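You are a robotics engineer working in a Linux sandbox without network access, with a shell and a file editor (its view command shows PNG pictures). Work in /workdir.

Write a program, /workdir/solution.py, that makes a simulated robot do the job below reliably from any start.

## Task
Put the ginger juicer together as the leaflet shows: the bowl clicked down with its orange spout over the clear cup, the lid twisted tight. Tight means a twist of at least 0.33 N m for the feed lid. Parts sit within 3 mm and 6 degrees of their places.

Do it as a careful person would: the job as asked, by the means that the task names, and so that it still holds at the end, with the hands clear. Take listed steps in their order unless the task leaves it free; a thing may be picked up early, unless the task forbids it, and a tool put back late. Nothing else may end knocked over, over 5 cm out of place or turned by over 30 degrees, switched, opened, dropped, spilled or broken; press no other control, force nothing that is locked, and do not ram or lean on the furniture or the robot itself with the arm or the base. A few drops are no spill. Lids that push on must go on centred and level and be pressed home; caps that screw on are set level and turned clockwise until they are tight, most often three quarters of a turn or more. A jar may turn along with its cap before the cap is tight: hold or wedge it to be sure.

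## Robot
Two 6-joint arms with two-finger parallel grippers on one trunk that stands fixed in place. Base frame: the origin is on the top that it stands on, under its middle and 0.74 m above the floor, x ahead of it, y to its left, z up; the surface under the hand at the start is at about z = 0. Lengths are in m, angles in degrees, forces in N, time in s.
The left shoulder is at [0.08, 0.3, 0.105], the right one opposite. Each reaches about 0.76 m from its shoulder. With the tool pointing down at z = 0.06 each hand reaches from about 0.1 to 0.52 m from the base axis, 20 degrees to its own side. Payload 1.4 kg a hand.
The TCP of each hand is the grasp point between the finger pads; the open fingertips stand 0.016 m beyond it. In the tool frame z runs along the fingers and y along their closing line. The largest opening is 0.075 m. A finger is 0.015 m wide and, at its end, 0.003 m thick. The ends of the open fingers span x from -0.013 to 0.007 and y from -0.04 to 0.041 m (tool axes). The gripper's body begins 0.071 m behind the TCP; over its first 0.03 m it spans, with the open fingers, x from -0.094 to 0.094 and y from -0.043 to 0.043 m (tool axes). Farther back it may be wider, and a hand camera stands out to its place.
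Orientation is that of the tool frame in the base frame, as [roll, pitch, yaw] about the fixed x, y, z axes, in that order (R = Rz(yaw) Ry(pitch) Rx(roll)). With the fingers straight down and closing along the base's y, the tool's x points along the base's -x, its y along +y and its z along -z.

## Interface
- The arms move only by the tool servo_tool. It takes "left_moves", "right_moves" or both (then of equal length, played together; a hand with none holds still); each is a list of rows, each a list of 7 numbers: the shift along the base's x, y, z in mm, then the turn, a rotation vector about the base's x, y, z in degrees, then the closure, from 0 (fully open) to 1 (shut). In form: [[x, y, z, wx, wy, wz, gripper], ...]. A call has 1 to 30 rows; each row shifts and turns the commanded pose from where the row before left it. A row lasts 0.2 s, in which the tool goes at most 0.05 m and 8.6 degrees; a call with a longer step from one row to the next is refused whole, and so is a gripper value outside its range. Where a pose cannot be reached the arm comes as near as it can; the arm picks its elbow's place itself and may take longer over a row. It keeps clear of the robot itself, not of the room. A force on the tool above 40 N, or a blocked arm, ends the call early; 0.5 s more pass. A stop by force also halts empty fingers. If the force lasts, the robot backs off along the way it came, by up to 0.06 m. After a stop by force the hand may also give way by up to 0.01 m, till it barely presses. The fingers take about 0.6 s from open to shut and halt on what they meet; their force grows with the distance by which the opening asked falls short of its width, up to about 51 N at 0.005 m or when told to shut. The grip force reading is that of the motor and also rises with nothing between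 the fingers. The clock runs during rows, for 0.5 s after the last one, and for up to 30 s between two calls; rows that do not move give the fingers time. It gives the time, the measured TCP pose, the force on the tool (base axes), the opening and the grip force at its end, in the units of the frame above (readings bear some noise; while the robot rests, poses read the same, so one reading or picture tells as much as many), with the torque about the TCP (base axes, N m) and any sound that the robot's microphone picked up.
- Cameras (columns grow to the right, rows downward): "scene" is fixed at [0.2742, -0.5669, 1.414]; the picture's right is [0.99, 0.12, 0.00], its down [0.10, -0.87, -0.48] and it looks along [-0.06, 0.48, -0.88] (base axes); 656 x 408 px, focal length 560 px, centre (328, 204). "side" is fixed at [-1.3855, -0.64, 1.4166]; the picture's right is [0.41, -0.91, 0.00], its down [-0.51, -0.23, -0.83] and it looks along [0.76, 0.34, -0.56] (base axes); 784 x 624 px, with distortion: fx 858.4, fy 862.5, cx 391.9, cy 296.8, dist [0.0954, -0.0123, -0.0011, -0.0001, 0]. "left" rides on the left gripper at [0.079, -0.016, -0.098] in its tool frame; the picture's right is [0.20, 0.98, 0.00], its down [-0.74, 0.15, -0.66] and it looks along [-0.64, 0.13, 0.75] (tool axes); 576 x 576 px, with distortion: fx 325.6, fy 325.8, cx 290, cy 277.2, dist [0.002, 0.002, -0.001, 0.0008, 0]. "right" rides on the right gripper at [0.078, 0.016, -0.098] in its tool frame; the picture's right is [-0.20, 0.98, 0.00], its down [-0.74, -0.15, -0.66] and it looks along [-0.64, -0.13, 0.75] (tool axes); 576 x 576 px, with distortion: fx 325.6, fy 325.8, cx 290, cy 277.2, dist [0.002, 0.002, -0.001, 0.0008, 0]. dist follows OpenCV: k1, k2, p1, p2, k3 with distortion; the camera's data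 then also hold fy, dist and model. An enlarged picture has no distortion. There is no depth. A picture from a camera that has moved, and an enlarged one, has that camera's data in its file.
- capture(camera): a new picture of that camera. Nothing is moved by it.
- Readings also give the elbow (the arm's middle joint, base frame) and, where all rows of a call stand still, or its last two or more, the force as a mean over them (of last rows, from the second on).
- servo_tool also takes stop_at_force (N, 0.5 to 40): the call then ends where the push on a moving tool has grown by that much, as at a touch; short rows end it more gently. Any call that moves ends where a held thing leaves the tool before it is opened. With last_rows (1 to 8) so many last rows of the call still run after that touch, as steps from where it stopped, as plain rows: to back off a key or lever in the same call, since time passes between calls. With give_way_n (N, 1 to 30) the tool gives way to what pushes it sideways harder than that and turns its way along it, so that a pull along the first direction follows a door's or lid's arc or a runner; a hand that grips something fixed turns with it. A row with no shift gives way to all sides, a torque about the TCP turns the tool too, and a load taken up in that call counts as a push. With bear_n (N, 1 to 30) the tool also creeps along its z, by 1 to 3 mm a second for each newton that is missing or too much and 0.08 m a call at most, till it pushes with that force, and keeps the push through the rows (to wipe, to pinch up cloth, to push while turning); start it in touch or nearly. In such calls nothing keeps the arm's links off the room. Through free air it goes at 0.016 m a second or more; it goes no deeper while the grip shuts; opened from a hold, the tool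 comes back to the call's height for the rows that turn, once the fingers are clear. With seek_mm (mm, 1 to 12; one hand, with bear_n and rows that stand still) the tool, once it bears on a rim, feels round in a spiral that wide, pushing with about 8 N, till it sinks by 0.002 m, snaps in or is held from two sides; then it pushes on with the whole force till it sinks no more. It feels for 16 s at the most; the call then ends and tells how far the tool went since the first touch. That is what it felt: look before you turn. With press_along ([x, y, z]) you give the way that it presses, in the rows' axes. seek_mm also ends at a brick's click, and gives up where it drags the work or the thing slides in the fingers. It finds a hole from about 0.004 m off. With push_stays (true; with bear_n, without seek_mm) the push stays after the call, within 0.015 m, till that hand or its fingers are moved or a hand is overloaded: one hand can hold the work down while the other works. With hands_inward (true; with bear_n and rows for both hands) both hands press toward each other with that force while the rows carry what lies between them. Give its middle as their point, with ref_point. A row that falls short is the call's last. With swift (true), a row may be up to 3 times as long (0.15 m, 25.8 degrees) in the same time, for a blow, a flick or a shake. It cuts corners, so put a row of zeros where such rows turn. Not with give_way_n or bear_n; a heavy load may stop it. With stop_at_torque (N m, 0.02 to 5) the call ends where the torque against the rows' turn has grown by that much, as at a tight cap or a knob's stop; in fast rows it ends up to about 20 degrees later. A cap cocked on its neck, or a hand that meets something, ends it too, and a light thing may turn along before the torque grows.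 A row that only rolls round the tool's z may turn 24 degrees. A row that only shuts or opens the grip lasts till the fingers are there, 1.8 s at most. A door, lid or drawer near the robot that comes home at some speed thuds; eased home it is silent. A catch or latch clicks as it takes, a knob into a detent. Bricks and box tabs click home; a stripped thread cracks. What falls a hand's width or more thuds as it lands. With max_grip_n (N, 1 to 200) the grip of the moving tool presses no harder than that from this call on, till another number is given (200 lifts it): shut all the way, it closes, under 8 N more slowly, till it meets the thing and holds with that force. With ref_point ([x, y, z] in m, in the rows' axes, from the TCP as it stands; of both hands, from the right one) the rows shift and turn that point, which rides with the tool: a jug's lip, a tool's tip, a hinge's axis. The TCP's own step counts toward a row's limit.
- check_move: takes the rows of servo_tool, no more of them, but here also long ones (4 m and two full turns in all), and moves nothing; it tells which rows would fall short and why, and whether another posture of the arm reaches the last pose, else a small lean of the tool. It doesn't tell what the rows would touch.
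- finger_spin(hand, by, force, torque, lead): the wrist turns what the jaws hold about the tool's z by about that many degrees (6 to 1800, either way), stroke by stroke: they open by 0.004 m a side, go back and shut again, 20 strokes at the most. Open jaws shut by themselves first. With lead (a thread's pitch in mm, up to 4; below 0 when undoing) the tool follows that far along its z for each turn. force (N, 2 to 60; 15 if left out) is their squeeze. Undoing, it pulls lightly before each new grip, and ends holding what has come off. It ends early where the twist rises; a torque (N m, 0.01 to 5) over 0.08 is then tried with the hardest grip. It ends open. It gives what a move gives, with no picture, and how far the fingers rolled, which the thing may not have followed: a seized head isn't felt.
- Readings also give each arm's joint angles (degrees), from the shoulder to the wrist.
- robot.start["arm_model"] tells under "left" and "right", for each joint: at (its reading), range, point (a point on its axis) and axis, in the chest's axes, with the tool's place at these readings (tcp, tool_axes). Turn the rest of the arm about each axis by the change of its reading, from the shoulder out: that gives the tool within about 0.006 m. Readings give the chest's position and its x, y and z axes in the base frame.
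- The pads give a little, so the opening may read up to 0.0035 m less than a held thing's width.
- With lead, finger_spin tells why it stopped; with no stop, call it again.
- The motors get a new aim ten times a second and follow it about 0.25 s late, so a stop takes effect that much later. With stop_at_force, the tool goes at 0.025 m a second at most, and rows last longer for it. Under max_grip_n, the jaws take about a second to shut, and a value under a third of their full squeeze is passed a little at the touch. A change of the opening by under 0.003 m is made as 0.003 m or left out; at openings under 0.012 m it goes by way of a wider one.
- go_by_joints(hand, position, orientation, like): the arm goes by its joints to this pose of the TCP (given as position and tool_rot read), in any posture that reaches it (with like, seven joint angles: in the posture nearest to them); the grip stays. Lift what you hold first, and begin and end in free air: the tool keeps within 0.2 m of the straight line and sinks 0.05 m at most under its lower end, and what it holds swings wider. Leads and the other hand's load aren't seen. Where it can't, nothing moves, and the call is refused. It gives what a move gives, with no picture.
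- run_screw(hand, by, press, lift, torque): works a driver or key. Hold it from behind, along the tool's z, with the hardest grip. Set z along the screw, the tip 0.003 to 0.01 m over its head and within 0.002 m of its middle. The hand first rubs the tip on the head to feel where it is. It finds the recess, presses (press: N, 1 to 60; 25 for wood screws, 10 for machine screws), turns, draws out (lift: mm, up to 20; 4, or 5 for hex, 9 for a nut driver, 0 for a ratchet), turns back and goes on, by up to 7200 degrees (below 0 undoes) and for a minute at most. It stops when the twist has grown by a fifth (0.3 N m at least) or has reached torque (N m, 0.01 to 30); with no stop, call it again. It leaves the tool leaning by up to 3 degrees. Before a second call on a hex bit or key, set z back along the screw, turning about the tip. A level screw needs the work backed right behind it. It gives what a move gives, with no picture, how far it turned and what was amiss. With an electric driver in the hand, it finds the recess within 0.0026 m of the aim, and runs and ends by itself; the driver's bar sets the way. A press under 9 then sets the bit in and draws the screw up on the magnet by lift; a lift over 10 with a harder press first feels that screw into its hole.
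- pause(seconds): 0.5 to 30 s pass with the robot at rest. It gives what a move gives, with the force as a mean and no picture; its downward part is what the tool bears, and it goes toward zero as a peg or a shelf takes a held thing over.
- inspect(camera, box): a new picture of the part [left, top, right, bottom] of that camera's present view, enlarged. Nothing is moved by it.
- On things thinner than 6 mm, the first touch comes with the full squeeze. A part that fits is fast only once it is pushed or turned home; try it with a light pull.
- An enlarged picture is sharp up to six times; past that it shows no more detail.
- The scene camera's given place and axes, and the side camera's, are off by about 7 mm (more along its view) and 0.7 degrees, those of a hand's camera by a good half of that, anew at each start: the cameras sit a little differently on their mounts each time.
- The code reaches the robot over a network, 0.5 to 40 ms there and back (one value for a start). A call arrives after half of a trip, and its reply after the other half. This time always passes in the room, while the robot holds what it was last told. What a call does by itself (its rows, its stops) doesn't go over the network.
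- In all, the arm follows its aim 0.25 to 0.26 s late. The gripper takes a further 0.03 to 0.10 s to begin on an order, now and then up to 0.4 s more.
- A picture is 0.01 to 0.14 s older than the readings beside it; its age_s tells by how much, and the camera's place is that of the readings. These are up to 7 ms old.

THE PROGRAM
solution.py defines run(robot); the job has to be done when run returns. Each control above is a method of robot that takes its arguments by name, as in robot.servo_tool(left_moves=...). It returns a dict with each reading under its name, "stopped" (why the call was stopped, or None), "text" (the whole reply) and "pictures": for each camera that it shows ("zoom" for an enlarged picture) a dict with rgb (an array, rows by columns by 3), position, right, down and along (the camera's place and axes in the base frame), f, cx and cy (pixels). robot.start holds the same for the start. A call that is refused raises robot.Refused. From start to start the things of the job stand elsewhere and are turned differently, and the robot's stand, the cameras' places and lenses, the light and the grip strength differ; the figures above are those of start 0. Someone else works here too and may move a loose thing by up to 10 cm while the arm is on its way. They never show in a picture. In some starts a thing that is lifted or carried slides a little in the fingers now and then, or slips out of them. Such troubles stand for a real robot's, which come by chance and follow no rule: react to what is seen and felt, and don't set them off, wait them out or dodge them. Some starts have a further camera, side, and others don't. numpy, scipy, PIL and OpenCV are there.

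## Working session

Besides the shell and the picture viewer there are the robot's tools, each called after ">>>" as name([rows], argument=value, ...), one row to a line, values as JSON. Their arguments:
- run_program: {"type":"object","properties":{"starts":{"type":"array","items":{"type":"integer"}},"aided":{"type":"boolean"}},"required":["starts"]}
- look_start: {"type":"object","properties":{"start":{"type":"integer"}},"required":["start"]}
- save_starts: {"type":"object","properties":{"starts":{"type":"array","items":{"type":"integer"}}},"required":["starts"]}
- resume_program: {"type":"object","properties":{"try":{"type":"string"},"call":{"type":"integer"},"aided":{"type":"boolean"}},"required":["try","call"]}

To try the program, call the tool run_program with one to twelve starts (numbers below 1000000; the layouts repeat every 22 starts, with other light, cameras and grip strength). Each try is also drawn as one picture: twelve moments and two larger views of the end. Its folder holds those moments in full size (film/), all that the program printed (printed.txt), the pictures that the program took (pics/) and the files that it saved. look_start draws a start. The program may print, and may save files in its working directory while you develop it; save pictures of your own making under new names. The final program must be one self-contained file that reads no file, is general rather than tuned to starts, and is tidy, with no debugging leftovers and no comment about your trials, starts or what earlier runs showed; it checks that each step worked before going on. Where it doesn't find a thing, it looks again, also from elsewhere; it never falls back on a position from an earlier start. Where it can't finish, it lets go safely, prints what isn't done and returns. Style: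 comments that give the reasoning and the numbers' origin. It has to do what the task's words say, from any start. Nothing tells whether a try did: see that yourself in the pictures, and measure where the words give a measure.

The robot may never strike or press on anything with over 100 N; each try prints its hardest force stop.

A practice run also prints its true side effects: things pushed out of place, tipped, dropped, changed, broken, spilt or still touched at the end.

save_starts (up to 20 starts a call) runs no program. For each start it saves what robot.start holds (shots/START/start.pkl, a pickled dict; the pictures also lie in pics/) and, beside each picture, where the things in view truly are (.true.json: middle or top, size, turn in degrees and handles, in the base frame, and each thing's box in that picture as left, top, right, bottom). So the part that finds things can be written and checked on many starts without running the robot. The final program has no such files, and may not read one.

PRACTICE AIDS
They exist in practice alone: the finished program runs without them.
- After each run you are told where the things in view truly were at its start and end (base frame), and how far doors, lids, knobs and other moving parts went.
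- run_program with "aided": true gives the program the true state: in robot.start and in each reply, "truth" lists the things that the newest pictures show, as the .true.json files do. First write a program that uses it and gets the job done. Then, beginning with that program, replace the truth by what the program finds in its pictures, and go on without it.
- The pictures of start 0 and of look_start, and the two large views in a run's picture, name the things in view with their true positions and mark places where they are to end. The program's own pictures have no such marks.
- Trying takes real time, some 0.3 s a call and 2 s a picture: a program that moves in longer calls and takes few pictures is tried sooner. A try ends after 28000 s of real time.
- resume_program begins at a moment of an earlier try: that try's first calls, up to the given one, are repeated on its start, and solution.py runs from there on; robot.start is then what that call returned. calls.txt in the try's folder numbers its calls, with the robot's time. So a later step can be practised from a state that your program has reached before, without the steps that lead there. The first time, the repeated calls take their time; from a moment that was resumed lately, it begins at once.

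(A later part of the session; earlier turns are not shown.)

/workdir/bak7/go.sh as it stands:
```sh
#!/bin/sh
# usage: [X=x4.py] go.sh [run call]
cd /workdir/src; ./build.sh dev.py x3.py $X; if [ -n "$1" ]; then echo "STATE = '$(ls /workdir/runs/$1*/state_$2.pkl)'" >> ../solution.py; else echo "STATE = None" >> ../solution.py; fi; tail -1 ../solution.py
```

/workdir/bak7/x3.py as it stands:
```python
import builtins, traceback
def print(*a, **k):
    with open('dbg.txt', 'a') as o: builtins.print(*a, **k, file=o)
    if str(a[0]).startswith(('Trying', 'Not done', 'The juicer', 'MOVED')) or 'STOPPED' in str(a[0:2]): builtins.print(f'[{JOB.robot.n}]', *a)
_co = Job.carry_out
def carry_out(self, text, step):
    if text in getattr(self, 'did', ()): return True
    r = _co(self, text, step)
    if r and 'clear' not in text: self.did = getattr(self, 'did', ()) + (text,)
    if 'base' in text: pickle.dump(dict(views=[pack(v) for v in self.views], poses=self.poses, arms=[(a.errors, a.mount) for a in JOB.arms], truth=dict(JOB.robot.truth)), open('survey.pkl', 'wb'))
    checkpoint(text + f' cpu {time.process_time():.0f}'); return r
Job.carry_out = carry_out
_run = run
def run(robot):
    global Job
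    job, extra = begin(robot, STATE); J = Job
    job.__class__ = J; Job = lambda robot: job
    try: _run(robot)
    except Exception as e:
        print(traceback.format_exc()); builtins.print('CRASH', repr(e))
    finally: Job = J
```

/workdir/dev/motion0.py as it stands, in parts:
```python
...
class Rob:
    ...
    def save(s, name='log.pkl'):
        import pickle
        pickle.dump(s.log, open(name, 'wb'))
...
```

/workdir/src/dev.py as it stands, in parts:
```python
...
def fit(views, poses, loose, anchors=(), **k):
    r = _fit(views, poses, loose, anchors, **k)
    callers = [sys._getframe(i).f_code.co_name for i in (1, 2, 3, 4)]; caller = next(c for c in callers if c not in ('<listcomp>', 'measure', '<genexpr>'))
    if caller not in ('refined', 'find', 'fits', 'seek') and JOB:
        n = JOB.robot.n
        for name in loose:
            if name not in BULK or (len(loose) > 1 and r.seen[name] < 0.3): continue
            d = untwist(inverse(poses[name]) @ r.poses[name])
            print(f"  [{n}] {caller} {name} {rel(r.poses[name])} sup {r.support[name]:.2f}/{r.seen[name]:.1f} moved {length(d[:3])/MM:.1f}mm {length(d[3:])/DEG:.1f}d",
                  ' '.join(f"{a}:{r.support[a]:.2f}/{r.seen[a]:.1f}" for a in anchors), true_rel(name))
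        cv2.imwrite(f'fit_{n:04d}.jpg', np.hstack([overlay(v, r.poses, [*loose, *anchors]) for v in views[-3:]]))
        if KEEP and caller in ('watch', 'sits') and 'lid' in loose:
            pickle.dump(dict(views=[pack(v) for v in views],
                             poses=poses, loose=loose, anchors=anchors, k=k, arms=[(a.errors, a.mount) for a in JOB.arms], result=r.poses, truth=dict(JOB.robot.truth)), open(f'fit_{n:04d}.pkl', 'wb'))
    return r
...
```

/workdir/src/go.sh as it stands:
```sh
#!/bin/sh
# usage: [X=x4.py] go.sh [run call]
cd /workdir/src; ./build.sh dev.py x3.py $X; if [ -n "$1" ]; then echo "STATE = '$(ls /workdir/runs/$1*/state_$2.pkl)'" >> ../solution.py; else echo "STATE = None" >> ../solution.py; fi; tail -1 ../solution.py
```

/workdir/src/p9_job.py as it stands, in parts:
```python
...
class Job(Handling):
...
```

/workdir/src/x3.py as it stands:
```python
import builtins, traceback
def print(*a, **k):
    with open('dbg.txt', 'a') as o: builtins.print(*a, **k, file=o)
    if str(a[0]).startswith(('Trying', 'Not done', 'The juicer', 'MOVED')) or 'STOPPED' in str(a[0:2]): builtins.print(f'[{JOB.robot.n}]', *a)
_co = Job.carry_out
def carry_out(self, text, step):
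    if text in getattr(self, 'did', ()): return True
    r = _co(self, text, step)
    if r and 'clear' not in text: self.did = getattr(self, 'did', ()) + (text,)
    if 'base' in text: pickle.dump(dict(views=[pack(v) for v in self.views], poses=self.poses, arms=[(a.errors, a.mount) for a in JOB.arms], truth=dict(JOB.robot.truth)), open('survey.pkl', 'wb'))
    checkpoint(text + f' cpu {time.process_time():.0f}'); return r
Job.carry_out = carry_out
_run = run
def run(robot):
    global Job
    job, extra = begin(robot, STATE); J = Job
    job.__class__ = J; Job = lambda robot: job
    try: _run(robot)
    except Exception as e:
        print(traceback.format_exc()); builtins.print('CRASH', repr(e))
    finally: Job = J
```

View /workdir/runs/047_start149/fit_0197.jpg

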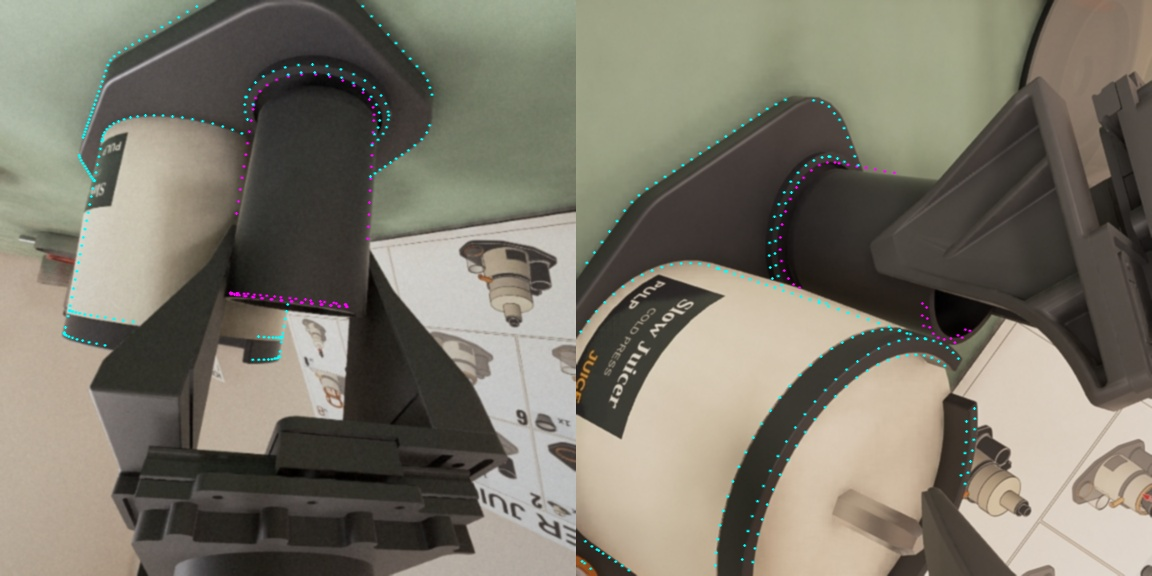

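>>> run_program(starts=[20006,31013,42020,53027,64034,75041])

```text
start 20006: the program ran to its end; ended at 1092 s after 512 calls; force stops 0; side effects: none; picture: runs/053_start20006/film.png
truly, at the start (base frame, m): pulp cup middle [0.141, -0.083, 0.04], turned 179.0 degrees; juice cup middle [0.13, 0.12, 0.04], turned -76.0 degrees; wiper cage middle [0.262, 0.27, 0.035], turned -59.0 degrees; cone strainer middle [0.238, -0.314, 0.04], turned 168.0 degrees; juicer auger middle [0.464, -0.209, 0.041], turned 179.0 degrees; juicer pusher middle [0.242, 0.14, 0.042], turned 114.0 degrees; juicer bowl middle [0.43, 0.171, 0.033], turned -78.0 degrees; feed lid middle [0.434, -0.416, 0.05], turned 159.0 degrees; juicer base middle [0.33, -0.055, 0.076], turned -90.0 degrees; juicer leaflet middle [0.619, -0.055, 0.133], turned -90.0 degrees; drip pan middle [0.281, -0.596, 0.015], turned -65.0 degrees; cross bar middle [0.44, -0.62, 0.012], turned -87.0 degrees; walnut tray middle [0.22, 0.6, 0.014], turned -90.0 degrees
truly, at the end (base frame, m): pulp cup middle [0.33, 0.052, 0.052], turned -161.0 degrees; juice cup middle [0.329, -0.163, 0.052], turned -107.0 degrees; wiper cage middle [0.33, -0.055, 0.155], turned -137.0 degrees; cone strainer middle [0.329, -0.054, 0.16], turned -110.0 degrees; juicer auger middle [0.33, -0.055, 0.165], turned 152.0 degrees; juicer pusher middle [0.329, -0.055, 0.258], turned 73.0 degrees; juicer bowl middle [0.33, -0.054, 0.148], turned -89.0 degrees; feed lid middle [0.33, -0.055, 0.221], turned 98.0 degrees; drip pan middle [0.281, -0.596, 0.015], turned -65.0 degrees; walnut tray middle [0.22, 0.6, 0.014], turned -90.0 degrees; cross bar middle [0.44, -0.62, 0.012], turned -87.0 degrees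; honey press frame middle [0.33, -0.805, 0.08], turned -90.0 degrees; spindle rest middle [0.462, -0.835, 0.02], turned -90.0 degrees; honey press leaflet middle [0.619, -0.805, 0.133], turned -90.0 degrees
The juicer is put together.

start 31013: the program ran to its end; ended at 1163 s after 575 calls; force stops 0; side effects: none; picture: runs/053_start31013/film.png
truly, at the start (base frame, m): pulp cup middle [0.074, -0.094, 0.04], turned 36.0 degrees; juice cup middle [0.263, 0.157, 0.04], turned -87.0 degrees; wiper cage middle [0.288, 0.257, 0.035], turned 0.0 degrees; cone strainer middle [0.218, -0.29, 0.04], turned 166.0 degrees; juicer auger middle [0.457, -0.121, 0.041], turned -88.0 degrees; juicer pusher middle [0.193, -0.034, 0.042], turned -81.0 degrees; juicer bowl middle [0.431, 0.187, 0.033], turned -93.0 degrees; feed lid middle [0.498, -0.389, 0.05], turned 126.0 degrees; juicer base middle [0.33, -0.055, 0.076], turned -90.0 degrees; juicer leaflet middle [0.619, -0.055, 0.133], turned -90.0 degrees; drip pan middle [0.281, -0.596, 0.015], turned -65.0 degrees; cross bar middle [0.44, -0.62, 0.012], turned -87.0 degrees; walnut tray middle [0.22, 0.6, 0.014], turned -90.0 degrees
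truly, at the end (base frame, m): pulp cup middle [0.33, 0.052, 0.052], turned 99.0 degrees; juice cup middle [0.329, -0.163, 0.052], turned -91.0 degrees; wiper cage middle [0.331, -0.055, 0.155], turned -6.0 degrees; cone strainer middle [0.33, -0.054, 0.16], turned -124.0 degrees; juicer auger middle [0.33, -0.055, 0.165], turned -92.0 degrees; juicer pusher middle [0.33, -0.055, 0.258], turned -81.0 degrees; juicer bowl middle [0.33, -0.054, 0.148], turned -91.0 degrees; feed lid middle [0.33, -0.055, 0.221], turned 67.0 degrees; drip pan middle [0.281, -0.596, 0.015], turned -65.0 degrees; walnut tray middle [0.22, 0.6, 0.014], turned -90.0 degrees; cross bar middle [0.44, -0.62, 0.012], turned -87.0 degrees; honey press frame middle [0.33, -0.805, 0.08], turned -90.0 degrees; spindle rest middle [0.462, -0.835, 0.02], turned -90.0 degrees; honey press leaflet middle [0.619, -0.805, 0.133], turned -90.0 degrees
The juicer is put together.

start 42020: the program ran to its end; ended at 1134 s after 549 calls; force stops 0; side effects: none; picture: runs/053_start42020/film.png
truly, at the start (base frame, m): pulp cup middle [0.168, -0.106, 0.04], turned -41.0 degrees; juice cup middle [0.204, 0.24, 0.04], turned -98.0 degrees; wiper cage middle [0.204, 0.394, 0.035], turned 160.0 degrees; cone strainer middle [0.285, -0.097, 0.04], turned -77.0 degrees; juicer auger middle [0.467, 0.026, 0.041], turned -99.0 degrees; juicer pusher middle [0.103, 0.055, 0.042], turned 109.0 degrees; juicer bowl middle [0.432, 0.357, 0.033], turned -88.0 degrees; feed lid middle [0.489, -0.185, 0.05], turned 1.0 degrees; cross bar middle [0.44, -0.42, 0.012], turned -87.0 degrees; juicer base middle [0.33, 0.145, 0.076], turned -90.0 degrees; drip pan middle [0.281, -0.396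, 0.015], turned -65.0 degrees; juicer leaflet middle [0.619, 0.145, 0.133], turned -90.0 degrees; honey press frame middle [0.33, -0.605, 0.08], turned -90.0 degrees; spindle rest middle [0.462, -0.635, 0.02], turned -90.0 degrees; honey press leaflet middle [0.619, -0.605, 0.133], turned -90.0 degrees
truly, at the end (base frame, m): pulp cup middle [0.33, 0.253, 0.052], turned -12.0 degrees; juice cup middle [0.329, 0.037, 0.052], turned -69.0 degrees; wiper cage middle [0.33, 0.145, 0.155], turned 60.0 degrees; cone strainer middle [0.329, 0.145, 0.16], turned -68.0 degrees; juicer auger middle [0.33, 0.145, 0.165], turned -149.0 degrees; juicer pusher middle [0.329, 0.144, 0.258], turned -163.0 degrees; juicer bowl middle [0.33, 0.146, 0.148], turned -90.0 degrees; feed lid middle [0.33, 0.145, 0.221], turned -40.0 degrees; honey press frame middle [0.33, -0.605, 0.08], turned -90.0 degrees; spindle rest middle [0.462, -0.635, 0.02], turned -90.0 degrees; comb basket middle [0.3, -0.81, 0.04], turned -90.0 degrees; drip pan middle [0.281, -0.396, 0.015], turned -65.0 degrees; cross bar middle [0.44, -0.42, 0.012], turned -87.0 degrees; walnut tray middle [0.22, 0.8, 0.014], turned -90.0 degrees; pressing plate middle [0.43, -0.805, 0.024], turned -90.0 degrees; honey press leaflet middle [0.619, -0.605, 0.133], turned -90.0 degrees
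Trying to set the bowl in its place: the bowl is no longer where it was.
The juicer is put together.

start 53027: the program ran to its end; ended at 1274 s after 607 calls; force stops 0; side effects: none; picture: runs/053_start53027/film.png
truly, at the start (base frame, m): pulp cup middle [0.187, -0.156, 0.04], turned -173.0 degrees; juice cup middle [0.221, 0.256, 0.04], turned 29.0 degrees; wiper cage middle [0.128, 0.095, 0.035], turned -100.0 degrees; cone strainer middle [0.081, -0.146, 0.04], turned -108.0 degrees; juicer auger middle [0.463, -0.03, 0.041], turned 84.0 degrees; juicer pusher middle [0.47, 0.142, 0.042], turned -133.0 degrees; juicer bowl middle [0.408, 0.322, 0.033], turned 99.0 degrees; feed lid middle [0.407, -0.287, 0.05], turned 155.0 degrees; drip pan middle [0.281, -0.496, 0.015], turned -65.0 degrees; cross bar middle [0.44, -0.52, 0.012], turned -87.0 degrees; juicer base middle [0.33, 0.045, 0.076], turned -90.0 degrees; juicer leaflet middle [0.619, 0.045, 0.133], turned -90.0 degrees; honey press frame middle [0.33, -0.705, 0.08], turned -90.0 degrees
truly, at the end (base frame, m): pulp cup middle [0.329, 0.153, 0.052], turned -125.0 degrees; juice cup middle [0.329, -0.062, 0.052], turned 6.0 degrees; wiper cage middle [0.329, 0.046, 0.155], turned -153.0 degrees; cone strainer middle [0.33, 0.046, 0.16], turned -18.0 degrees; juicer auger middle [0.33, 0.045, 0.165], turned 88.0 degrees; juicer pusher middle [0.33, 0.044, 0.258], turned -124.0 degrees; juicer bowl middle [0.33, 0.046, 0.148], turned -91.0 degrees; feed lid middle [0.33, 0.045, 0.221], turned 103.0 degrees; honey press frame middle [0.33, -0.705, 0.08], turned -90.0 degrees; drip pan middle [0.281, -0.496, 0.015], turned -65.0 degrees; cross bar middle [0.44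, -0.52, 0.012], turned -87.0 degrees; walnut tray middle [0.22, 0.7, 0.014], turned -90.0 degrees; spindle rest middle [0.462, -0.735, 0.02], turned -90.0 degrees; honey press leaflet middle [0.619, -0.705, 0.133], turned -90.0 degrees; comb basket middle [0.3, -0.91, 0.04], turned -90.0 degrees; pressing plate middle [0.43, -0.905, 0.024], turned -90.0 degrees
Trying to set the bowl in its place: the left arm was stopped: stopped in row 9 (left hand): the held thing left the tool; the commanded pose is now the measured one.
The juicer is put together.

start 64034: the program ran to its end; ended at 1106 s after 527 calls; force stops 0; side effects: none; picture: runs/053_start64034/film.png
truly, at the start (base frame, m): pulp cup middle [0.115, -0.068, 0.04], turned -118.0 degrees; juice cup middle [0.162, 0.215, 0.04], turned -8.0 degrees; wiper cage middle [0.259, 0.335, 0.035], turned 108.0 degrees; cone strainer middle [0.225, -0.233, 0.04], turned 144.0 degrees; juicer auger middle [0.466, -0.111, 0.041], turned -103.0 degrees; juicer pusher middle [0.131, 0.077, 0.042], turned -38.0 degrees; juicer bowl middle [0.43, 0.271, 0.033], turned -78.0 degrees; feed lid middle [0.437, -0.286, 0.05], turned -143.0 degrees; drip pan middle [0.281, -0.496, 0.015], turned -65.0 degrees; cross bar middle [0.44, -0.52, 0.012], turned -87.0 degrees; juicer base middle [0.33, 0.045, 0.076], turned -90.0 degrees; juicer leaflet middle [0.619, 0.045, 0.133], turned -90.0 degrees; honey press frame middle [0.33, -0.705, 0.08], turned -90.0 degrees
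truly, at the end (base frame, m): pulp cup middle [0.329, 0.152, 0.052], turned -108.0 degrees; juice cup middle [0.33, -0.063, 0.052], turned -37.0 degrees; wiper cage middle [0.33, 0.045, 0.155], turned 97.0 degrees; cone strainer middle [0.329, 0.045, 0.16], turned 173.0 degrees; juicer auger middle [0.33, 0.045, 0.165], turned -92.0 degrees; juicer pusher middle [0.331, 0.046, 0.258], turned -97.0 degrees; juicer bowl middle [0.33, 0.046, 0.148], turned -91.0 degrees; feed lid middle [0.33, 0.045, 0.221], turned 178.0 degrees; honey press frame middle [0.33, -0.705, 0.08], turned -90.0 degrees; drip pan middle [0.281, -0.496, 0.015], turned -65.0 degrees; walnut tray middle [0.22, 0.7, 0.014], turned -90.0 degrees; cross bar middle [0.44, -0.52, 0.012], turned -87.0 degrees; spindle rest middle [0.462, -0.735, 0.02], turned -90.0 degrees; honey press leaflet middle [0.619, -0.705, 0.133], turned -90.0 degrees; comb basket middle [0.3, -0.91, 0.04], turned -90.0 degrees; pressing plate middle [0.43, -0.905, 0.024], turned -90.0 degrees
The juicer is put together.

start 75041: the program ran to its end; ended at 1142 s after 547 calls; force stops 0; side effects: none; picture: runs/053_start75041/film.png
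truly, at the start (base frame, m): pulp cup middle [0.459, -0.097, 0.04], turned -97.0 degrees; juice cup middle [0.246, -0.289, 0.04], turned 62.0 degrees; wiper cage middle [0.257, 0.208, 0.035], turned -169.0 degrees; cone strainer middle [0.189, -0.393, 0.04], turned -88.0 degrees; juicer auger middle [0.463, -0.189, 0.041], turned 89.0 degrees; juicer pusher middle [0.138, -0.046, 0.042], turned -124.0 degrees; juicer bowl middle [0.41, 0.186, 0.033], turned -91.0 degrees; feed lid middle [0.553, -0.402, 0.05], turned 5.0 degrees; juicer base middle [0.33, -0.055, 0.076], turned -90.0 degrees; juicer leaflet middle [0.619, -0.055, 0.133], turned -90.0 degrees; drip pan middle [0.281, -0.596, 0.015], turned -65.0 degrees; cross bar middle [0.44, -0.62, 0.012], turned -87.0 degrees; walnut tray middle [0.22, 0.6, 0.014], turned -90.0 degrees
truly, at the end (base frame, m): pulp cup middle [0.329, 0.052, 0.052], turned -68.0 degrees; juice cup middle [0.33, -0.164, 0.052], turned 161.0 degrees; wiper cage middle [0.33, -0.054, 0.155], turned 161.0 degrees; cone strainer middle [0.33, -0.054, 0.16], turned 24.0 degrees; juicer auger middle [0.33, -0.055, 0.165], turned 88.0 degrees; juicer pusher middle [0.329, -0.056, 0.258], turned -94.0 degrees; juicer bowl middle [0.33, -0.054, 0.148], turned -89.0 degrees; feed lid middle [0.33, -0.055, 0.221], turned -54.0 degrees; drip pan middle [0.281, -0.596, 0.015], turned -65.0 degrees; walnut tray middle [0.22, 0.6, 0.014], turned -90.0 degrees; cross bar middle [0.44, -0.62, 0.012], turned -87.0 degrees; honey press frame middle [0.33, -0.805, 0.08], turned -90.0 degrees; spindle rest middle [0.462, -0.835, 0.02], turned -90.0 degrees; honey press leaflet middle [0.619, -0.805, 0.133], turned -90.0 degrees
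The juicer is put together.
```

>>> run_program(starts=[100003,200018,300030,400047,500056,600079])

```text
start 100003: the program ran to its end; ended at 1093 s after 525 calls; force stops 0; side effects: none; picture: runs/054_start100003/film.png
truly, at the start (base frame, m): pulp cup middle [0.032, -0.123, 0.04], turned 77.0 degrees; juice cup middle [0.152, 0.2, 0.04], turned 64.0 degrees; wiper cage middle [0.128, 0.047, 0.035], turned -175.0 degrees; cone strainer middle [0.189, -0.364, 0.04], turned 32.0 degrees; juicer auger middle [0.455, -0.18, 0.041], turned -90.0 degrees; juicer pusher middle [0.195, -0.066, 0.042], turned 105.0 degrees; juicer bowl middle [0.415, 0.205, 0.033], turned -168.0 degrees; feed lid middle [0.409, -0.383, 0.05], turned -102.0 degrees; juicer base middle [0.33, -0.055, 0.076], turned -90.0 degrees; juicer leaflet middle [0.613, -0.123, 0.133], turned -91.0 degrees; drip pan middle [0.281, -0.596, 0.015], turned -65.0 degrees; cross bar middle [0.44, -0.62, 0.012], turned -87.0 degrees; walnut tray middle [0.22, 0.6, 0.014], turned -90.0 degrees
truly, at the end (base frame, m): pulp cup middle [0.329, 0.054, 0.052], turned 138.0 degrees; juice cup middle [0.331, -0.163, 0.052], turned -6.0 degrees; wiper cage middle [0.331, -0.054, 0.155], turned 145.0 degrees; cone strainer middle [0.329, -0.055, 0.16], turned 42.0 degrees; juicer auger middle [0.33, -0.055, 0.165], turned -90.0 degrees; juicer pusher middle [0.33, -0.056, 0.258], turned 106.0 degrees; juicer bowl middle [0.33, -0.054, 0.148], turned -91.0 degrees; feed lid middle [0.33, -0.055, 0.221], turned -151.0 degrees; drip pan middle [0.281, -0.596, 0.015], turned -65.0 degrees; walnut tray middle [0.22, 0.6, 0.014], turned -90.0 degrees; cross bar middle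 [0.44, -0.62, 0.012], turned -87.0 degrees; honey press frame middle [0.33, -0.805, 0.08], turned -90.0 degrees; spindle rest middle [0.462, -0.835, 0.02], turned -90.0 degrees; honey press leaflet middle [0.619, -0.805, 0.133], turned -90.0 degrees
The juicer is put together.

start 200018: the program ran to its end; ended at 1112 s after 538 calls; force stops 0; side effects: none; picture: runs/054_start200018/film.png
truly, at the start (base frame, m): pulp cup middle [0.138, -0.165, 0.04], turned 105.0 degrees; juice cup middle [0.166, -0.01, 0.04], turned 165.0 degrees; wiper cage middle [0.203, 0.239, 0.035], turned 161.0 degrees; cone strainer middle [0.234, -0.375, 0.04], turned 7.0 degrees; juicer auger middle [0.46, -0.168, 0.041], turned -87.0 degrees; juicer pusher middle [0.154, 0.095, 0.042], turned -126.0 degrees; juicer bowl middle [0.375, 0.249, 0.033], turned -96.0 degrees; feed lid middle [0.426, -0.387, 0.05], turned 85.0 degrees; juicer base middle [0.33, -0.055, 0.076], turned -90.0 degrees; drip pan middle [0.281, -0.596, 0.015], turned -65.0 degrees; juicer leaflet middle [0.61, -0.021, 0.133], turned -89.0 degrees; cross bar middle [0.44, -0.62, 0.012], turned -87.0 degrees; walnut tray middle [0.22, 0.6, 0.014], turned -90.0 degrees
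truly, at the end (base frame, m): pulp cup middle [0.33, 0.052, 0.052], turned 101.0 degrees; juice cup middle [0.329, -0.162, 0.052], turned -174.0 degrees; wiper cage middle [0.33, -0.054, 0.155], turned 101.0 degrees; cone strainer middle [0.33, -0.054, 0.16], turned 99.0 degrees; juicer auger middle [0.33, -0.054, 0.165], turned -92.0 degrees; juicer pusher middle [0.33, -0.055, 0.258], turned 164.0 degrees; juicer bowl middle [0.33, -0.054, 0.148], turned -91.0 degrees; feed lid middle [0.33, -0.055, 0.221], turned 35.0 degrees; drip pan middle [0.281, -0.596, 0.015], turned -65.0 degrees; walnut tray middle [0.22, 0.6, 0.014], turned -90.0 degrees; cross bar middle [0.44, -0.62, 0.012], turned -87.0 degrees; honey press frame middle [0.33, -0.805, 0.08], turned -90.0 degrees; spindle rest middle [0.462, -0.835, 0.02], turned -90.0 degrees; honey press leaflet middle [0.619, -0.805, 0.133], turned -90.0 degrees
The juicer is put together.

start 300030: the program ran to its end; ended at 1073 s after 359 calls; force stops 0; side effects: none; picture: runs/054_start300030/film.png
truly, at the start (base frame, m): pulp cup middle [0.138, -0.165, 0.04], turned 105.0 degrees; juice cup middle [0.166, -0.01, 0.04], turned 165.0 degrees; wiper cage middle [0.203, 0.239, 0.035], turned 161.0 degrees; cone strainer middle [0.234, -0.375, 0.04], turned 7.0 degrees; juicer auger middle [0.46, -0.168, 0.041], turned -87.0 degrees; juicer pusher middle [0.154, 0.095, 0.042], turned -126.0 degrees; juicer bowl middle [0.375, 0.249, 0.033], turned -96.0 degrees; feed lid middle [0.426, -0.387, 0.05], turned 85.0 degrees; juicer base middle [0.33, -0.055, 0.076], turned -90.0 degrees; drip pan middle [0.281, -0.596, 0.015], turned -65.0 degrees; juicer leaflet middle [0.61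, -0.021, 0.133], turned -89.0 degrees; cross bar middle [0.44, -0.62, 0.012], turned -87.0 degrees; walnut tray middle [0.22, 0.6, 0.014], turned -90.0 degrees
truly, at the end (base frame, m): pulp cup middle [0.13, -0.151, 0.04], turned 91.0 degrees; juice cup middle [0.071, 0.164, 0.027], turned 103.0 degrees; wiper cage middle [0.203, 0.239, 0.035], turned 161.0 degrees; cone strainer middle [0.234, -0.375, 0.04], turned 7.0 degrees; juicer auger middle [0.46, -0.168, 0.041], turned -87.0 degrees; juicer pusher middle [0.154, 0.095, 0.042], turned -126.0 degrees; juicer bowl middle [0.375, 0.249, 0.033], turned -96.0 degrees; feed lid middle [0.426, -0.387, 0.05], turned 85.0 degrees; drip pan middle [0.281, -0.596, 0.015], turned -65.0 degrees; walnut tray middle [0.22, 0.6, 0.014], turned -90.0 degrees; cross bar middle [0.44, -0.62, 0.012], turned -87.0 degrees; honey press frame middle [0.33, -0.805, 0.08], turned -90.0 degrees; spindle rest middle [0.462, -0.835, 0.02], turned -90.0 degrees; honey press leaflet middle [0.619, -0.805, 0.133], turned -90.0 degrees
Trying to set the juice cup in its place: the juice cup does not go in.
Trying to set the juice cup in its place: the left arm was stopped: out of reach.
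Trying to set the juice cup in its place: the left arm was stopped: out of reach.
Trying to set the juice cup in its place: the right arm was stopped: out of reach.
Trying to set the juice cup in its place: the right arm was stopped: out of reach.
Trying to set the juice cup in its place: the right arm was stopped: out of reach.
Trying to set the juice cup in its place: the right arm was stopped: out of reach.
Trying to set the juice cup in its place: the right arm was stopped: out of reach.
Not done: set the juice cup in its place; set the pulp cup in its place; set the bowl in its place; click the bowl down; set the cage in its place; set the strainer in its place; set the auger in its place; set the lid in its place; twist the lid tight; set the pusher in its place.

start 400047: the program ran to its end; ended at 1158 s after 551 calls; force stops 0; side effects: none; picture: runs/054_start400047/film.png
truly, at the start (base frame, m): pulp cup middle [0.459, -0.097, 0.04], turned -97.0 degrees; juice cup middle [0.246, -0.289, 0.04], turned 62.0 degrees; wiper cage middle [0.257, 0.208, 0.035], turned -169.0 degrees; cone strainer middle [0.189, -0.393, 0.04], turned -88.0 degrees; juicer auger middle [0.463, -0.189, 0.041], turned 89.0 degrees; juicer pusher middle [0.138, -0.046, 0.042], turned -124.0 degrees; juicer bowl middle [0.41, 0.186, 0.033], turned -91.0 degrees; feed lid middle [0.553, -0.402, 0.05], turned 5.0 degrees; juicer base middle [0.33, -0.055, 0.076], turned -90.0 degrees; juicer leaflet middle [0.619, -0.055, 0.133], turned -90.0 degrees; drip pan middle [0.281, -0.596, 0.015], turned -65.0 degrees; cross bar middle [0.44, -0.62, 0.012], turned -87.0 degrees; walnut tray middle [0.22, 0.6, 0.014], turned -90.0 degrees
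truly, at the end (base frame, m): pulp cup middle [0.33, 0.053, 0.052], turned -78.0 degrees; juice cup middle [0.33, -0.163, 0.052], turned 172.0 degrees; wiper cage middle [0.329, -0.056, 0.155], turned 176.0 degrees; cone strainer middle [0.33, -0.055, 0.16], turned 18.0 degrees; juicer pusher middle [0.331, -0.055, 0.258], turned -94.0 degrees; juicer bowl middle [0.33, -0.054, 0.148], turned -91.0 degrees; feed lid middle [0.33, -0.055, 0.221], turned -55.0 degrees; drip pan middle [0.281, -0.596, 0.015], turned -65.0 degrees; walnut tray middle [0.22, 0.6, 0.014], turned -90.0 degrees; cross bar middle [0.44, -0.62, 0.012], turned -87.0 degrees; honey press frame middle [0.33, -0.805, 0.08], turned -90.0 degrees; spindle rest middle [0.462, -0.835, 0.02], turned -90.0 degrees; honey press leaflet middle [0.619, -0.805, 0.133], turned -90.0 degrees
The juicer is put together.

start 500056: the program ran to its end; ended at 1199 s after 577 calls; force stops 0; side effects: none; picture: runs/054_start500056/film.png
truly, at the start (base frame, m): pulp cup middle [0.172, 0.094, 0.04], turned 179.0 degrees; juice cup middle [0.19, 0.235, 0.04], turned -5.0 degrees; wiper cage middle [0.183, 0.433, 0.035], turned 130.0 degrees; cone strainer middle [0.212, -0.211, 0.04], turned -128.0 degrees; juicer auger middle [0.469, -0.001, 0.041], turned -100.0 degrees; juicer pusher middle [0.19, -0.056, 0.042], turned -69.0 degrees; juicer bowl middle [0.43, 0.371, 0.033], turned -78.0 degrees; feed lid middle [0.499, -0.156, 0.05], turned -82.0 degrees; juicer base middle [0.33, 0.145, 0.076], turned -90.0 degrees; cross bar middle [0.44, -0.42, 0.012], turned -87.0 degrees; drip pan middle [0.281, -0.396, 0.015], turned -65.0 degrees; juicer leaflet middle [0.619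, 0.145, 0.133], turned -90.0 degrees; spindle rest middle [0.462, -0.635, 0.02], turned -90.0 degrees; honey press leaflet middle [0.619, -0.605, 0.133], turned -90.0 degrees
truly, at the end (base frame, m): pulp cup middle [0.329, 0.252, 0.052], turned 141.0 degrees; juice cup middle [0.329, 0.037, 0.052], turned 14.0 degrees; wiper cage middle [0.33, 0.144, 0.155], turned 22.0 degrees; juicer pusher middle [0.331, 0.146, 0.258], turned -40.0 degrees; juicer bowl middle [0.33, 0.146, 0.148], turned -90.0 degrees; feed lid middle [0.33, 0.145, 0.221], turned -123.0 degrees; honey press frame middle [0.33, -0.605, 0.08], turned -90.0 degrees; spindle rest middle [0.462, -0.635, 0.02], turned -90.0 degrees; comb basket middle [0.3, -0.81, 0.04], turned -90.0 degrees; drip pan middle [0.281, -0.396, 0.015], turned -65.0 degrees; cross bar middle [0.44, -0.42, 0.012], turned -87.0 degrees; pressing plate middle [0.43, -0.805, 0.024], turned -90.0 degrees; honey press leaflet middle [0.619, -0.605, 0.133], turned -90.0 degrees; walnut tray middle [0.22, 0.8, 0.014], turned -90.0 degrees
Trying to set the bowl in its place: the bowl is no longer where it was.
The juicer is put together.

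start 600079: the program ran to its end; ended at 1150 s after 551 calls; force stops 0; side effects: none; picture: runs/054_start600079/film.png
truly, at the start (base frame, m): pulp cup middle [0.187, -0.156, 0.04], turned -173.0 degrees; juice cup middle [0.221, 0.256, 0.04], turned 29.0 degrees; wiper cage middle [0.128, 0.095, 0.035], turned -100.0 degrees; cone strainer middle [0.081, -0.146, 0.04], turned -108.0 degrees; juicer auger middle [0.463, -0.03, 0.041], turned 84.0 degrees; juicer pusher middle [0.47, 0.142, 0.042], turned -133.0 degrees; juicer bowl middle [0.408, 0.322, 0.033], turned 99.0 degrees; feed lid middle [0.407, -0.287, 0.05], turned 155.0 degrees; drip pan middle [0.281, -0.496, 0.015], turned -65.0 degrees; cross bar middle [0.44, -0.52, 0.012], turned -87.0 degrees; juicer base middle [0.33, 0.045, 0.076], turned -90.0 degrees; juicer leaflet middle [0.619, 0.045, 0.133], turned -90.0 degrees; honey press frame middle [0.33, -0.705, 0.08], turned -90.0 degrees
truly, at the end (base frame, m): pulp cup middle [0.33, 0.153, 0.052], turned -125.0 degrees; juice cup middle [0.329, -0.063, 0.052], turned 7.0 degrees; wiper cage middle [0.329, 0.045, 0.155], turned -143.0 degrees; cone strainer middle [0.33, 0.045, 0.16], turned -31.0 degrees; juicer auger middle [0.33, 0.045, 0.165], turned 88.0 degrees; juicer pusher middle [0.33, 0.044, 0.258], turned -125.0 degrees; juicer bowl middle [0.33, 0.046, 0.148], turned -90.0 degrees; feed lid middle [0.33, 0.045, 0.221], turned 104.0 degrees; honey press frame middle [0.33, -0.705, 0.08], turned -90.0 degrees; drip pan middle [0.281, -0.496, 0.015], turned -65.0 degrees; cross bar middle [0.44, -0.52, 0.012], turned -87.0 degrees; walnut tray middle [0.22, 0.7, 0.014], turned -90.0 degrees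; spindle rest middle [0.462, -0.735, 0.02], turned -90.0 degrees; honey press leaflet middle [0.619, -0.705, 0.133], turned -90.0 degrees; comb basket middle [0.3, -0.91, 0.04], turned -90.0 degrees; pressing plate middle [0.43, -0.905, 0.024], turned -90.0 degrees
The juicer is put together.
```

View /workdir/runs/054_start300030/film.png

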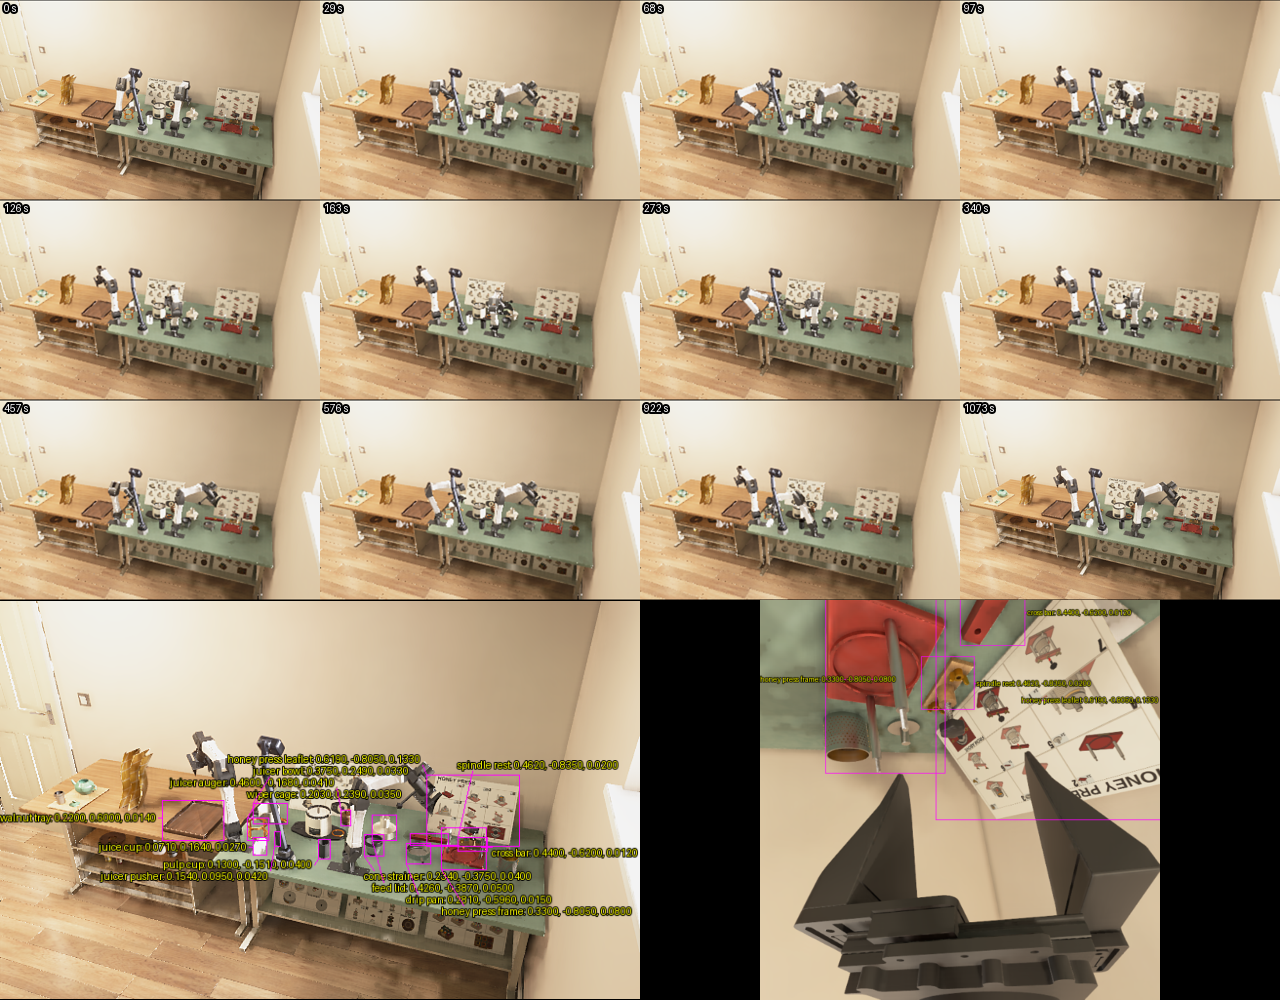

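```bash
cd /workdir/runs/054_start300030; awk '{printf "%s:%s ", $1, substr($4,1,3)}' calls.txt | sed 's/:ser//g' | fold -w 220; echo; ls pics | tr '\n' ' ' | sed 's/\.json//g; s/\.png//g' | tr ' ' '\n' | uniq | tr '\n' ' ' | fold -w 220
```

```text
1:pau 2:go_ 3 4:pau 5:go_ 6 7 8 9 10 11:cap 12 13 14:cap 15 16 17:cap 18 19 20:cap 21 22 23:cap 24 25 26:cap 27 28 29:cap 30 31 32:cap 33 34 35:cap 36 37 38:cap 39 40 41:cap 42 43 44 45 46:cap 47 48 49:cap 50 51 52:cap 5
3 54 55:cap 56 57 58 59:cap 60 61 62:cap 63 64 65:cap 66 67 68:cap 69 70 71:cap 72 73 74:cap 75 76 77 78 79:pau 80:cap 81 82 83 84 85:pau 86:cap 87 88 89 90:pau 91:cap 92 93 94 95 96:pau 97:cap 98 99 100:pau 101:cap 102:
ins 103 104 105:pau 106:cap 107:ins 108 109 110 111 112:pau 113:cap 114:ins 115 116 117 118 119:pau 120:cap 121:ins 122 123 124 125:pau 126:cap 127:ins 128 129 130 131 132:pau 133:cap 134:ins 135 136 137 138:pau 139:cap 
140:ins 141 142 143 144:pau 145:cap 146:ins 147 148 149 150 151:pau 152:cap 153:ins 154 155 156 157 158 159 160 161:pau 162:cap 163 164 165 166 167 168 169 170 171 172 173 174:pau 175:cap 176 177 178 179 180 181:cap 182 
183 184:cap 185 186 187:cap 188 189 190 191 192:cap 193 194 195:cap 196 197 198:cap 199 200 201:cap 202 203 204 205 206 207:cap 208 209 210:cap 211 212 213:cap 214 215 216:cap 217 218 219 220 221 222:pau 223:cap 224 225 
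226 227 228:pau 229:cap 230 231:go_ 232 233 234 235 236 237 238 239:pau 240:cap 241 242 243 244 245:pau 246:cap 247 248:go_ 249 250 251 252 253 254 255 256:pau 257:cap 258 259 260 261 262:pau 263:cap 264 265:go_ 266 267 
268 269 270 271 272 273:pau 274:cap 275 276 277 278 279:pau 280:cap 281 282:go_ 283 284 285 286 287 288 289 290:pau 291:cap 292 293 294 295 296 297 298 299 300:cap 301 302 303:cap 304 305 306:cap 307 308 309 310 311 312:
pau 313:cap 314 315 316 317 318:pau 319:cap 320 321:go_ 322 323 324 325 326 327 328 329:pau 330:cap 331 332 333 334 335:pau 336:cap 337 338:go_ 339 340 341 342 343 344 345 346:pau 347:cap 348 349 350 351 352:pau 353:cap 
354 355:go_ 356 357 358 359 
000_left 000_right 000_scene 000_side 014_left 018_left 022_left 026_left 030_left 034_left 038_left 042_left 046_left 050_left 053_left 060_right 064_right 068_right 072_right 077_right 081_right 084_right 088_right 092
_right 096_right 103_right 110_right 116_right 123_right 127_right 128_zoom 133_right 134_zoom 140_right 141_zoom 148_right 149_zoom 154_right 155_zoom 162_right 163_zoom 168_right 169_zoom 175_right 176_zoom 182_right 1
83_zoom 194_right 209_left 215_right 219_right 222_right 228_left 231_left 234_left 237_left 244_right 247_right 250_right 254_right 263_left 269_left 281_left 287_left 299_right 305_right 317_right 323_right 335_right 3
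44_left 347_left 350_left 358_right 365_right 377_right 383_right 395_right 401_right 
```

```bash
cd /workdir/runs/054_start300030/pics; python3 -c "
from PIL import Image, ImageDraw
names=['110_right','116_right','123_right','133_right','134_zoom','182_right','183_zoom','194_right']
W=Image.new('RGB',(4*400,2*400))
for i,n in enumerate(names):
    im=Image.open(n+'.png').convert('RGB').resize((400,400)); ImageDraw.Draw(im).text((4,4),n,fill=(255,0,0)); W.paste(im,(400*(i%4),400*(i//4)))
W.save('/tmp/m.jpg',quality=88)"; cd /workdir/src; ./go.sh
```

```text
STATE = None
```

View /tmp/m.jpg

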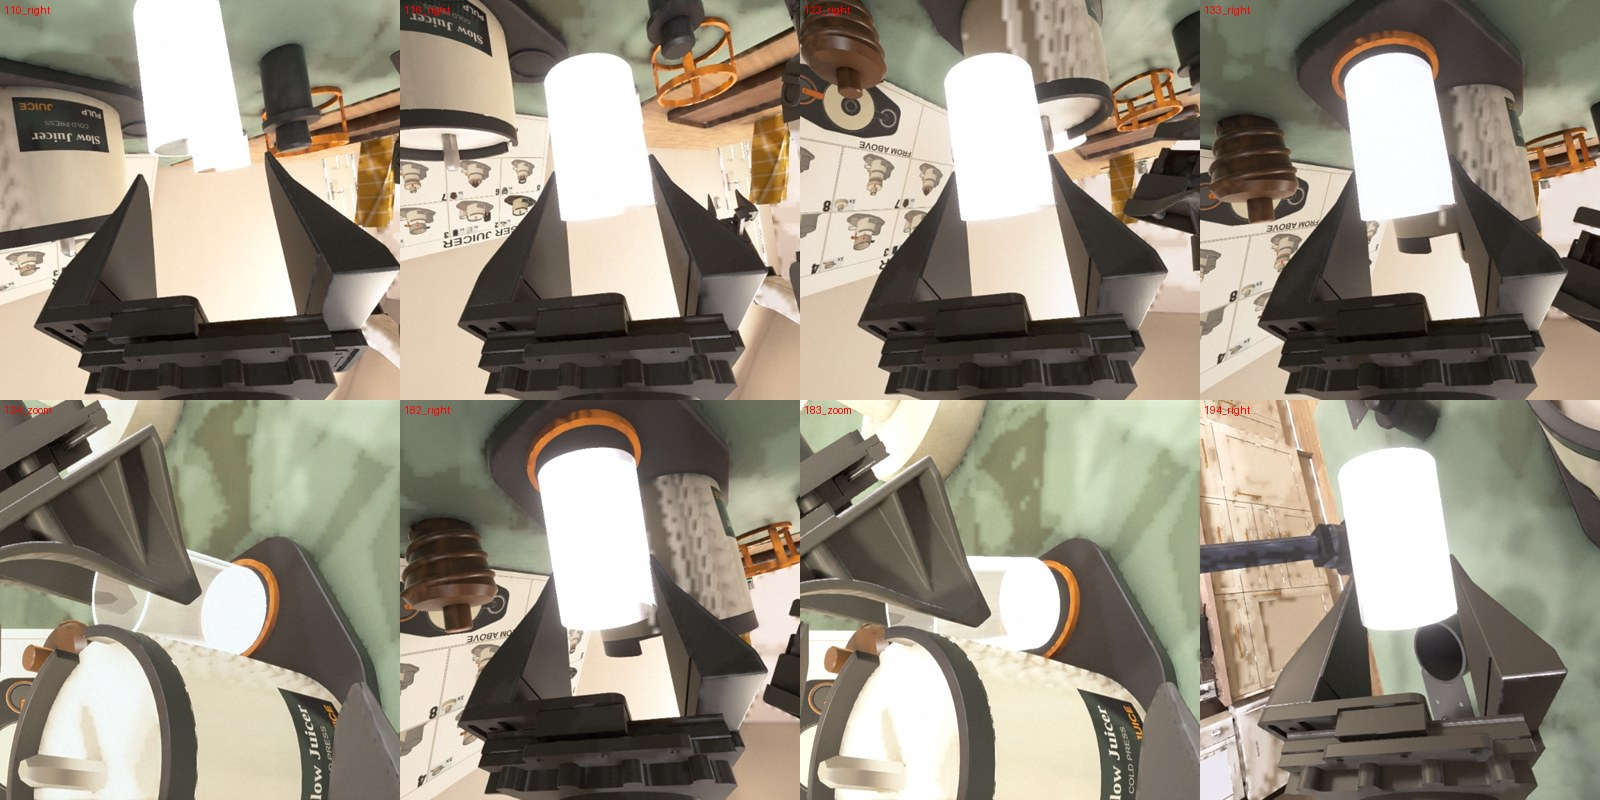

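```bash
cd /workdir/src; sed -i "s/if KEEP and caller in ('watch', 'sits') and 'lid' in loose:/if KEEP and caller in ('watch', 'sits', 'reach') and 'juice cup' in loose:/" dev.py
cat > x5.py <<'E'
_steps = Job.steps
def steps(self):
    for k, s in enumerate(_steps(self)):
        if k < 2: yield s
Job.steps = steps
E
X=x5.py ./go.sh
```

```text
STATE = None
```

>>> run_program(starts=[300030], aided=true)

```text
start 300030: the program ran to its end; ended at 367 s after 168 calls; force stops 0; side effects: none; picture: runs/055_start300030/film.png
truly, at the start (base frame, m): pulp cup middle [0.138, -0.165, 0.04], turned 105.0 degrees; juice cup middle [0.166, -0.01, 0.04], turned 165.0 degrees; wiper cage middle [0.203, 0.239, 0.035], turned 161.0 degrees; cone strainer middle [0.234, -0.375, 0.04], turned 7.0 degrees; juicer auger middle [0.46, -0.168, 0.041], turned -87.0 degrees; juicer pusher middle [0.154, 0.095, 0.042], turned -126.0 degrees; juicer bowl middle [0.375, 0.249, 0.033], turned -96.0 degrees; feed lid middle [0.426, -0.387, 0.05], turned 85.0 degrees; juicer base middle [0.33, -0.055, 0.076], turned -90.0 degrees; drip pan middle [0.281, -0.596, 0.015], turned -65.0 degrees; juicer leaflet middle [0.61, -0.021, 0.133], turned -89.0 degrees; cross bar middle [0.44, -0.62, 0.012], turned -87.0 degrees; walnut tray middle [0.22, 0.6, 0.014], turned -90.0 degrees
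truly, at the end (base frame, m): pulp cup middle [0.138, -0.165, 0.04], turned 105.0 degrees; juice cup middle [0.329, -0.162, 0.052], turned -174.0 degrees; wiper cage middle [0.203, 0.239, 0.035], turned 161.0 degrees; cone strainer middle [0.234, -0.375, 0.04], turned 7.0 degrees; juicer auger middle [0.46, -0.168, 0.041], turned -87.0 degrees; juicer pusher middle [0.154, 0.095, 0.042], turned -126.0 degrees; juicer bowl middle [0.375, 0.249, 0.033], turned -96.0 degrees; feed lid middle [0.426, -0.387, 0.05], turned 85.0 degrees; drip pan middle [0.281, -0.596, 0.015], turned -65.0 degrees; walnut tray middle [0.22, 0.6, 0.014], turned -90.0 degrees; cross bar middle [0.44, -0.62, 0.012], turned -87.0 degrees; honey press frame middle [0.33, -0.805, 0.08], turned -90.0 degrees; spindle rest middle [0.462, -0.835, 0.02], turned -90.0 degrees; honey press leaflet middle [0.619, -0.805, 0.133], turned -90.0 degrees
[168] The juicer is put together.
```

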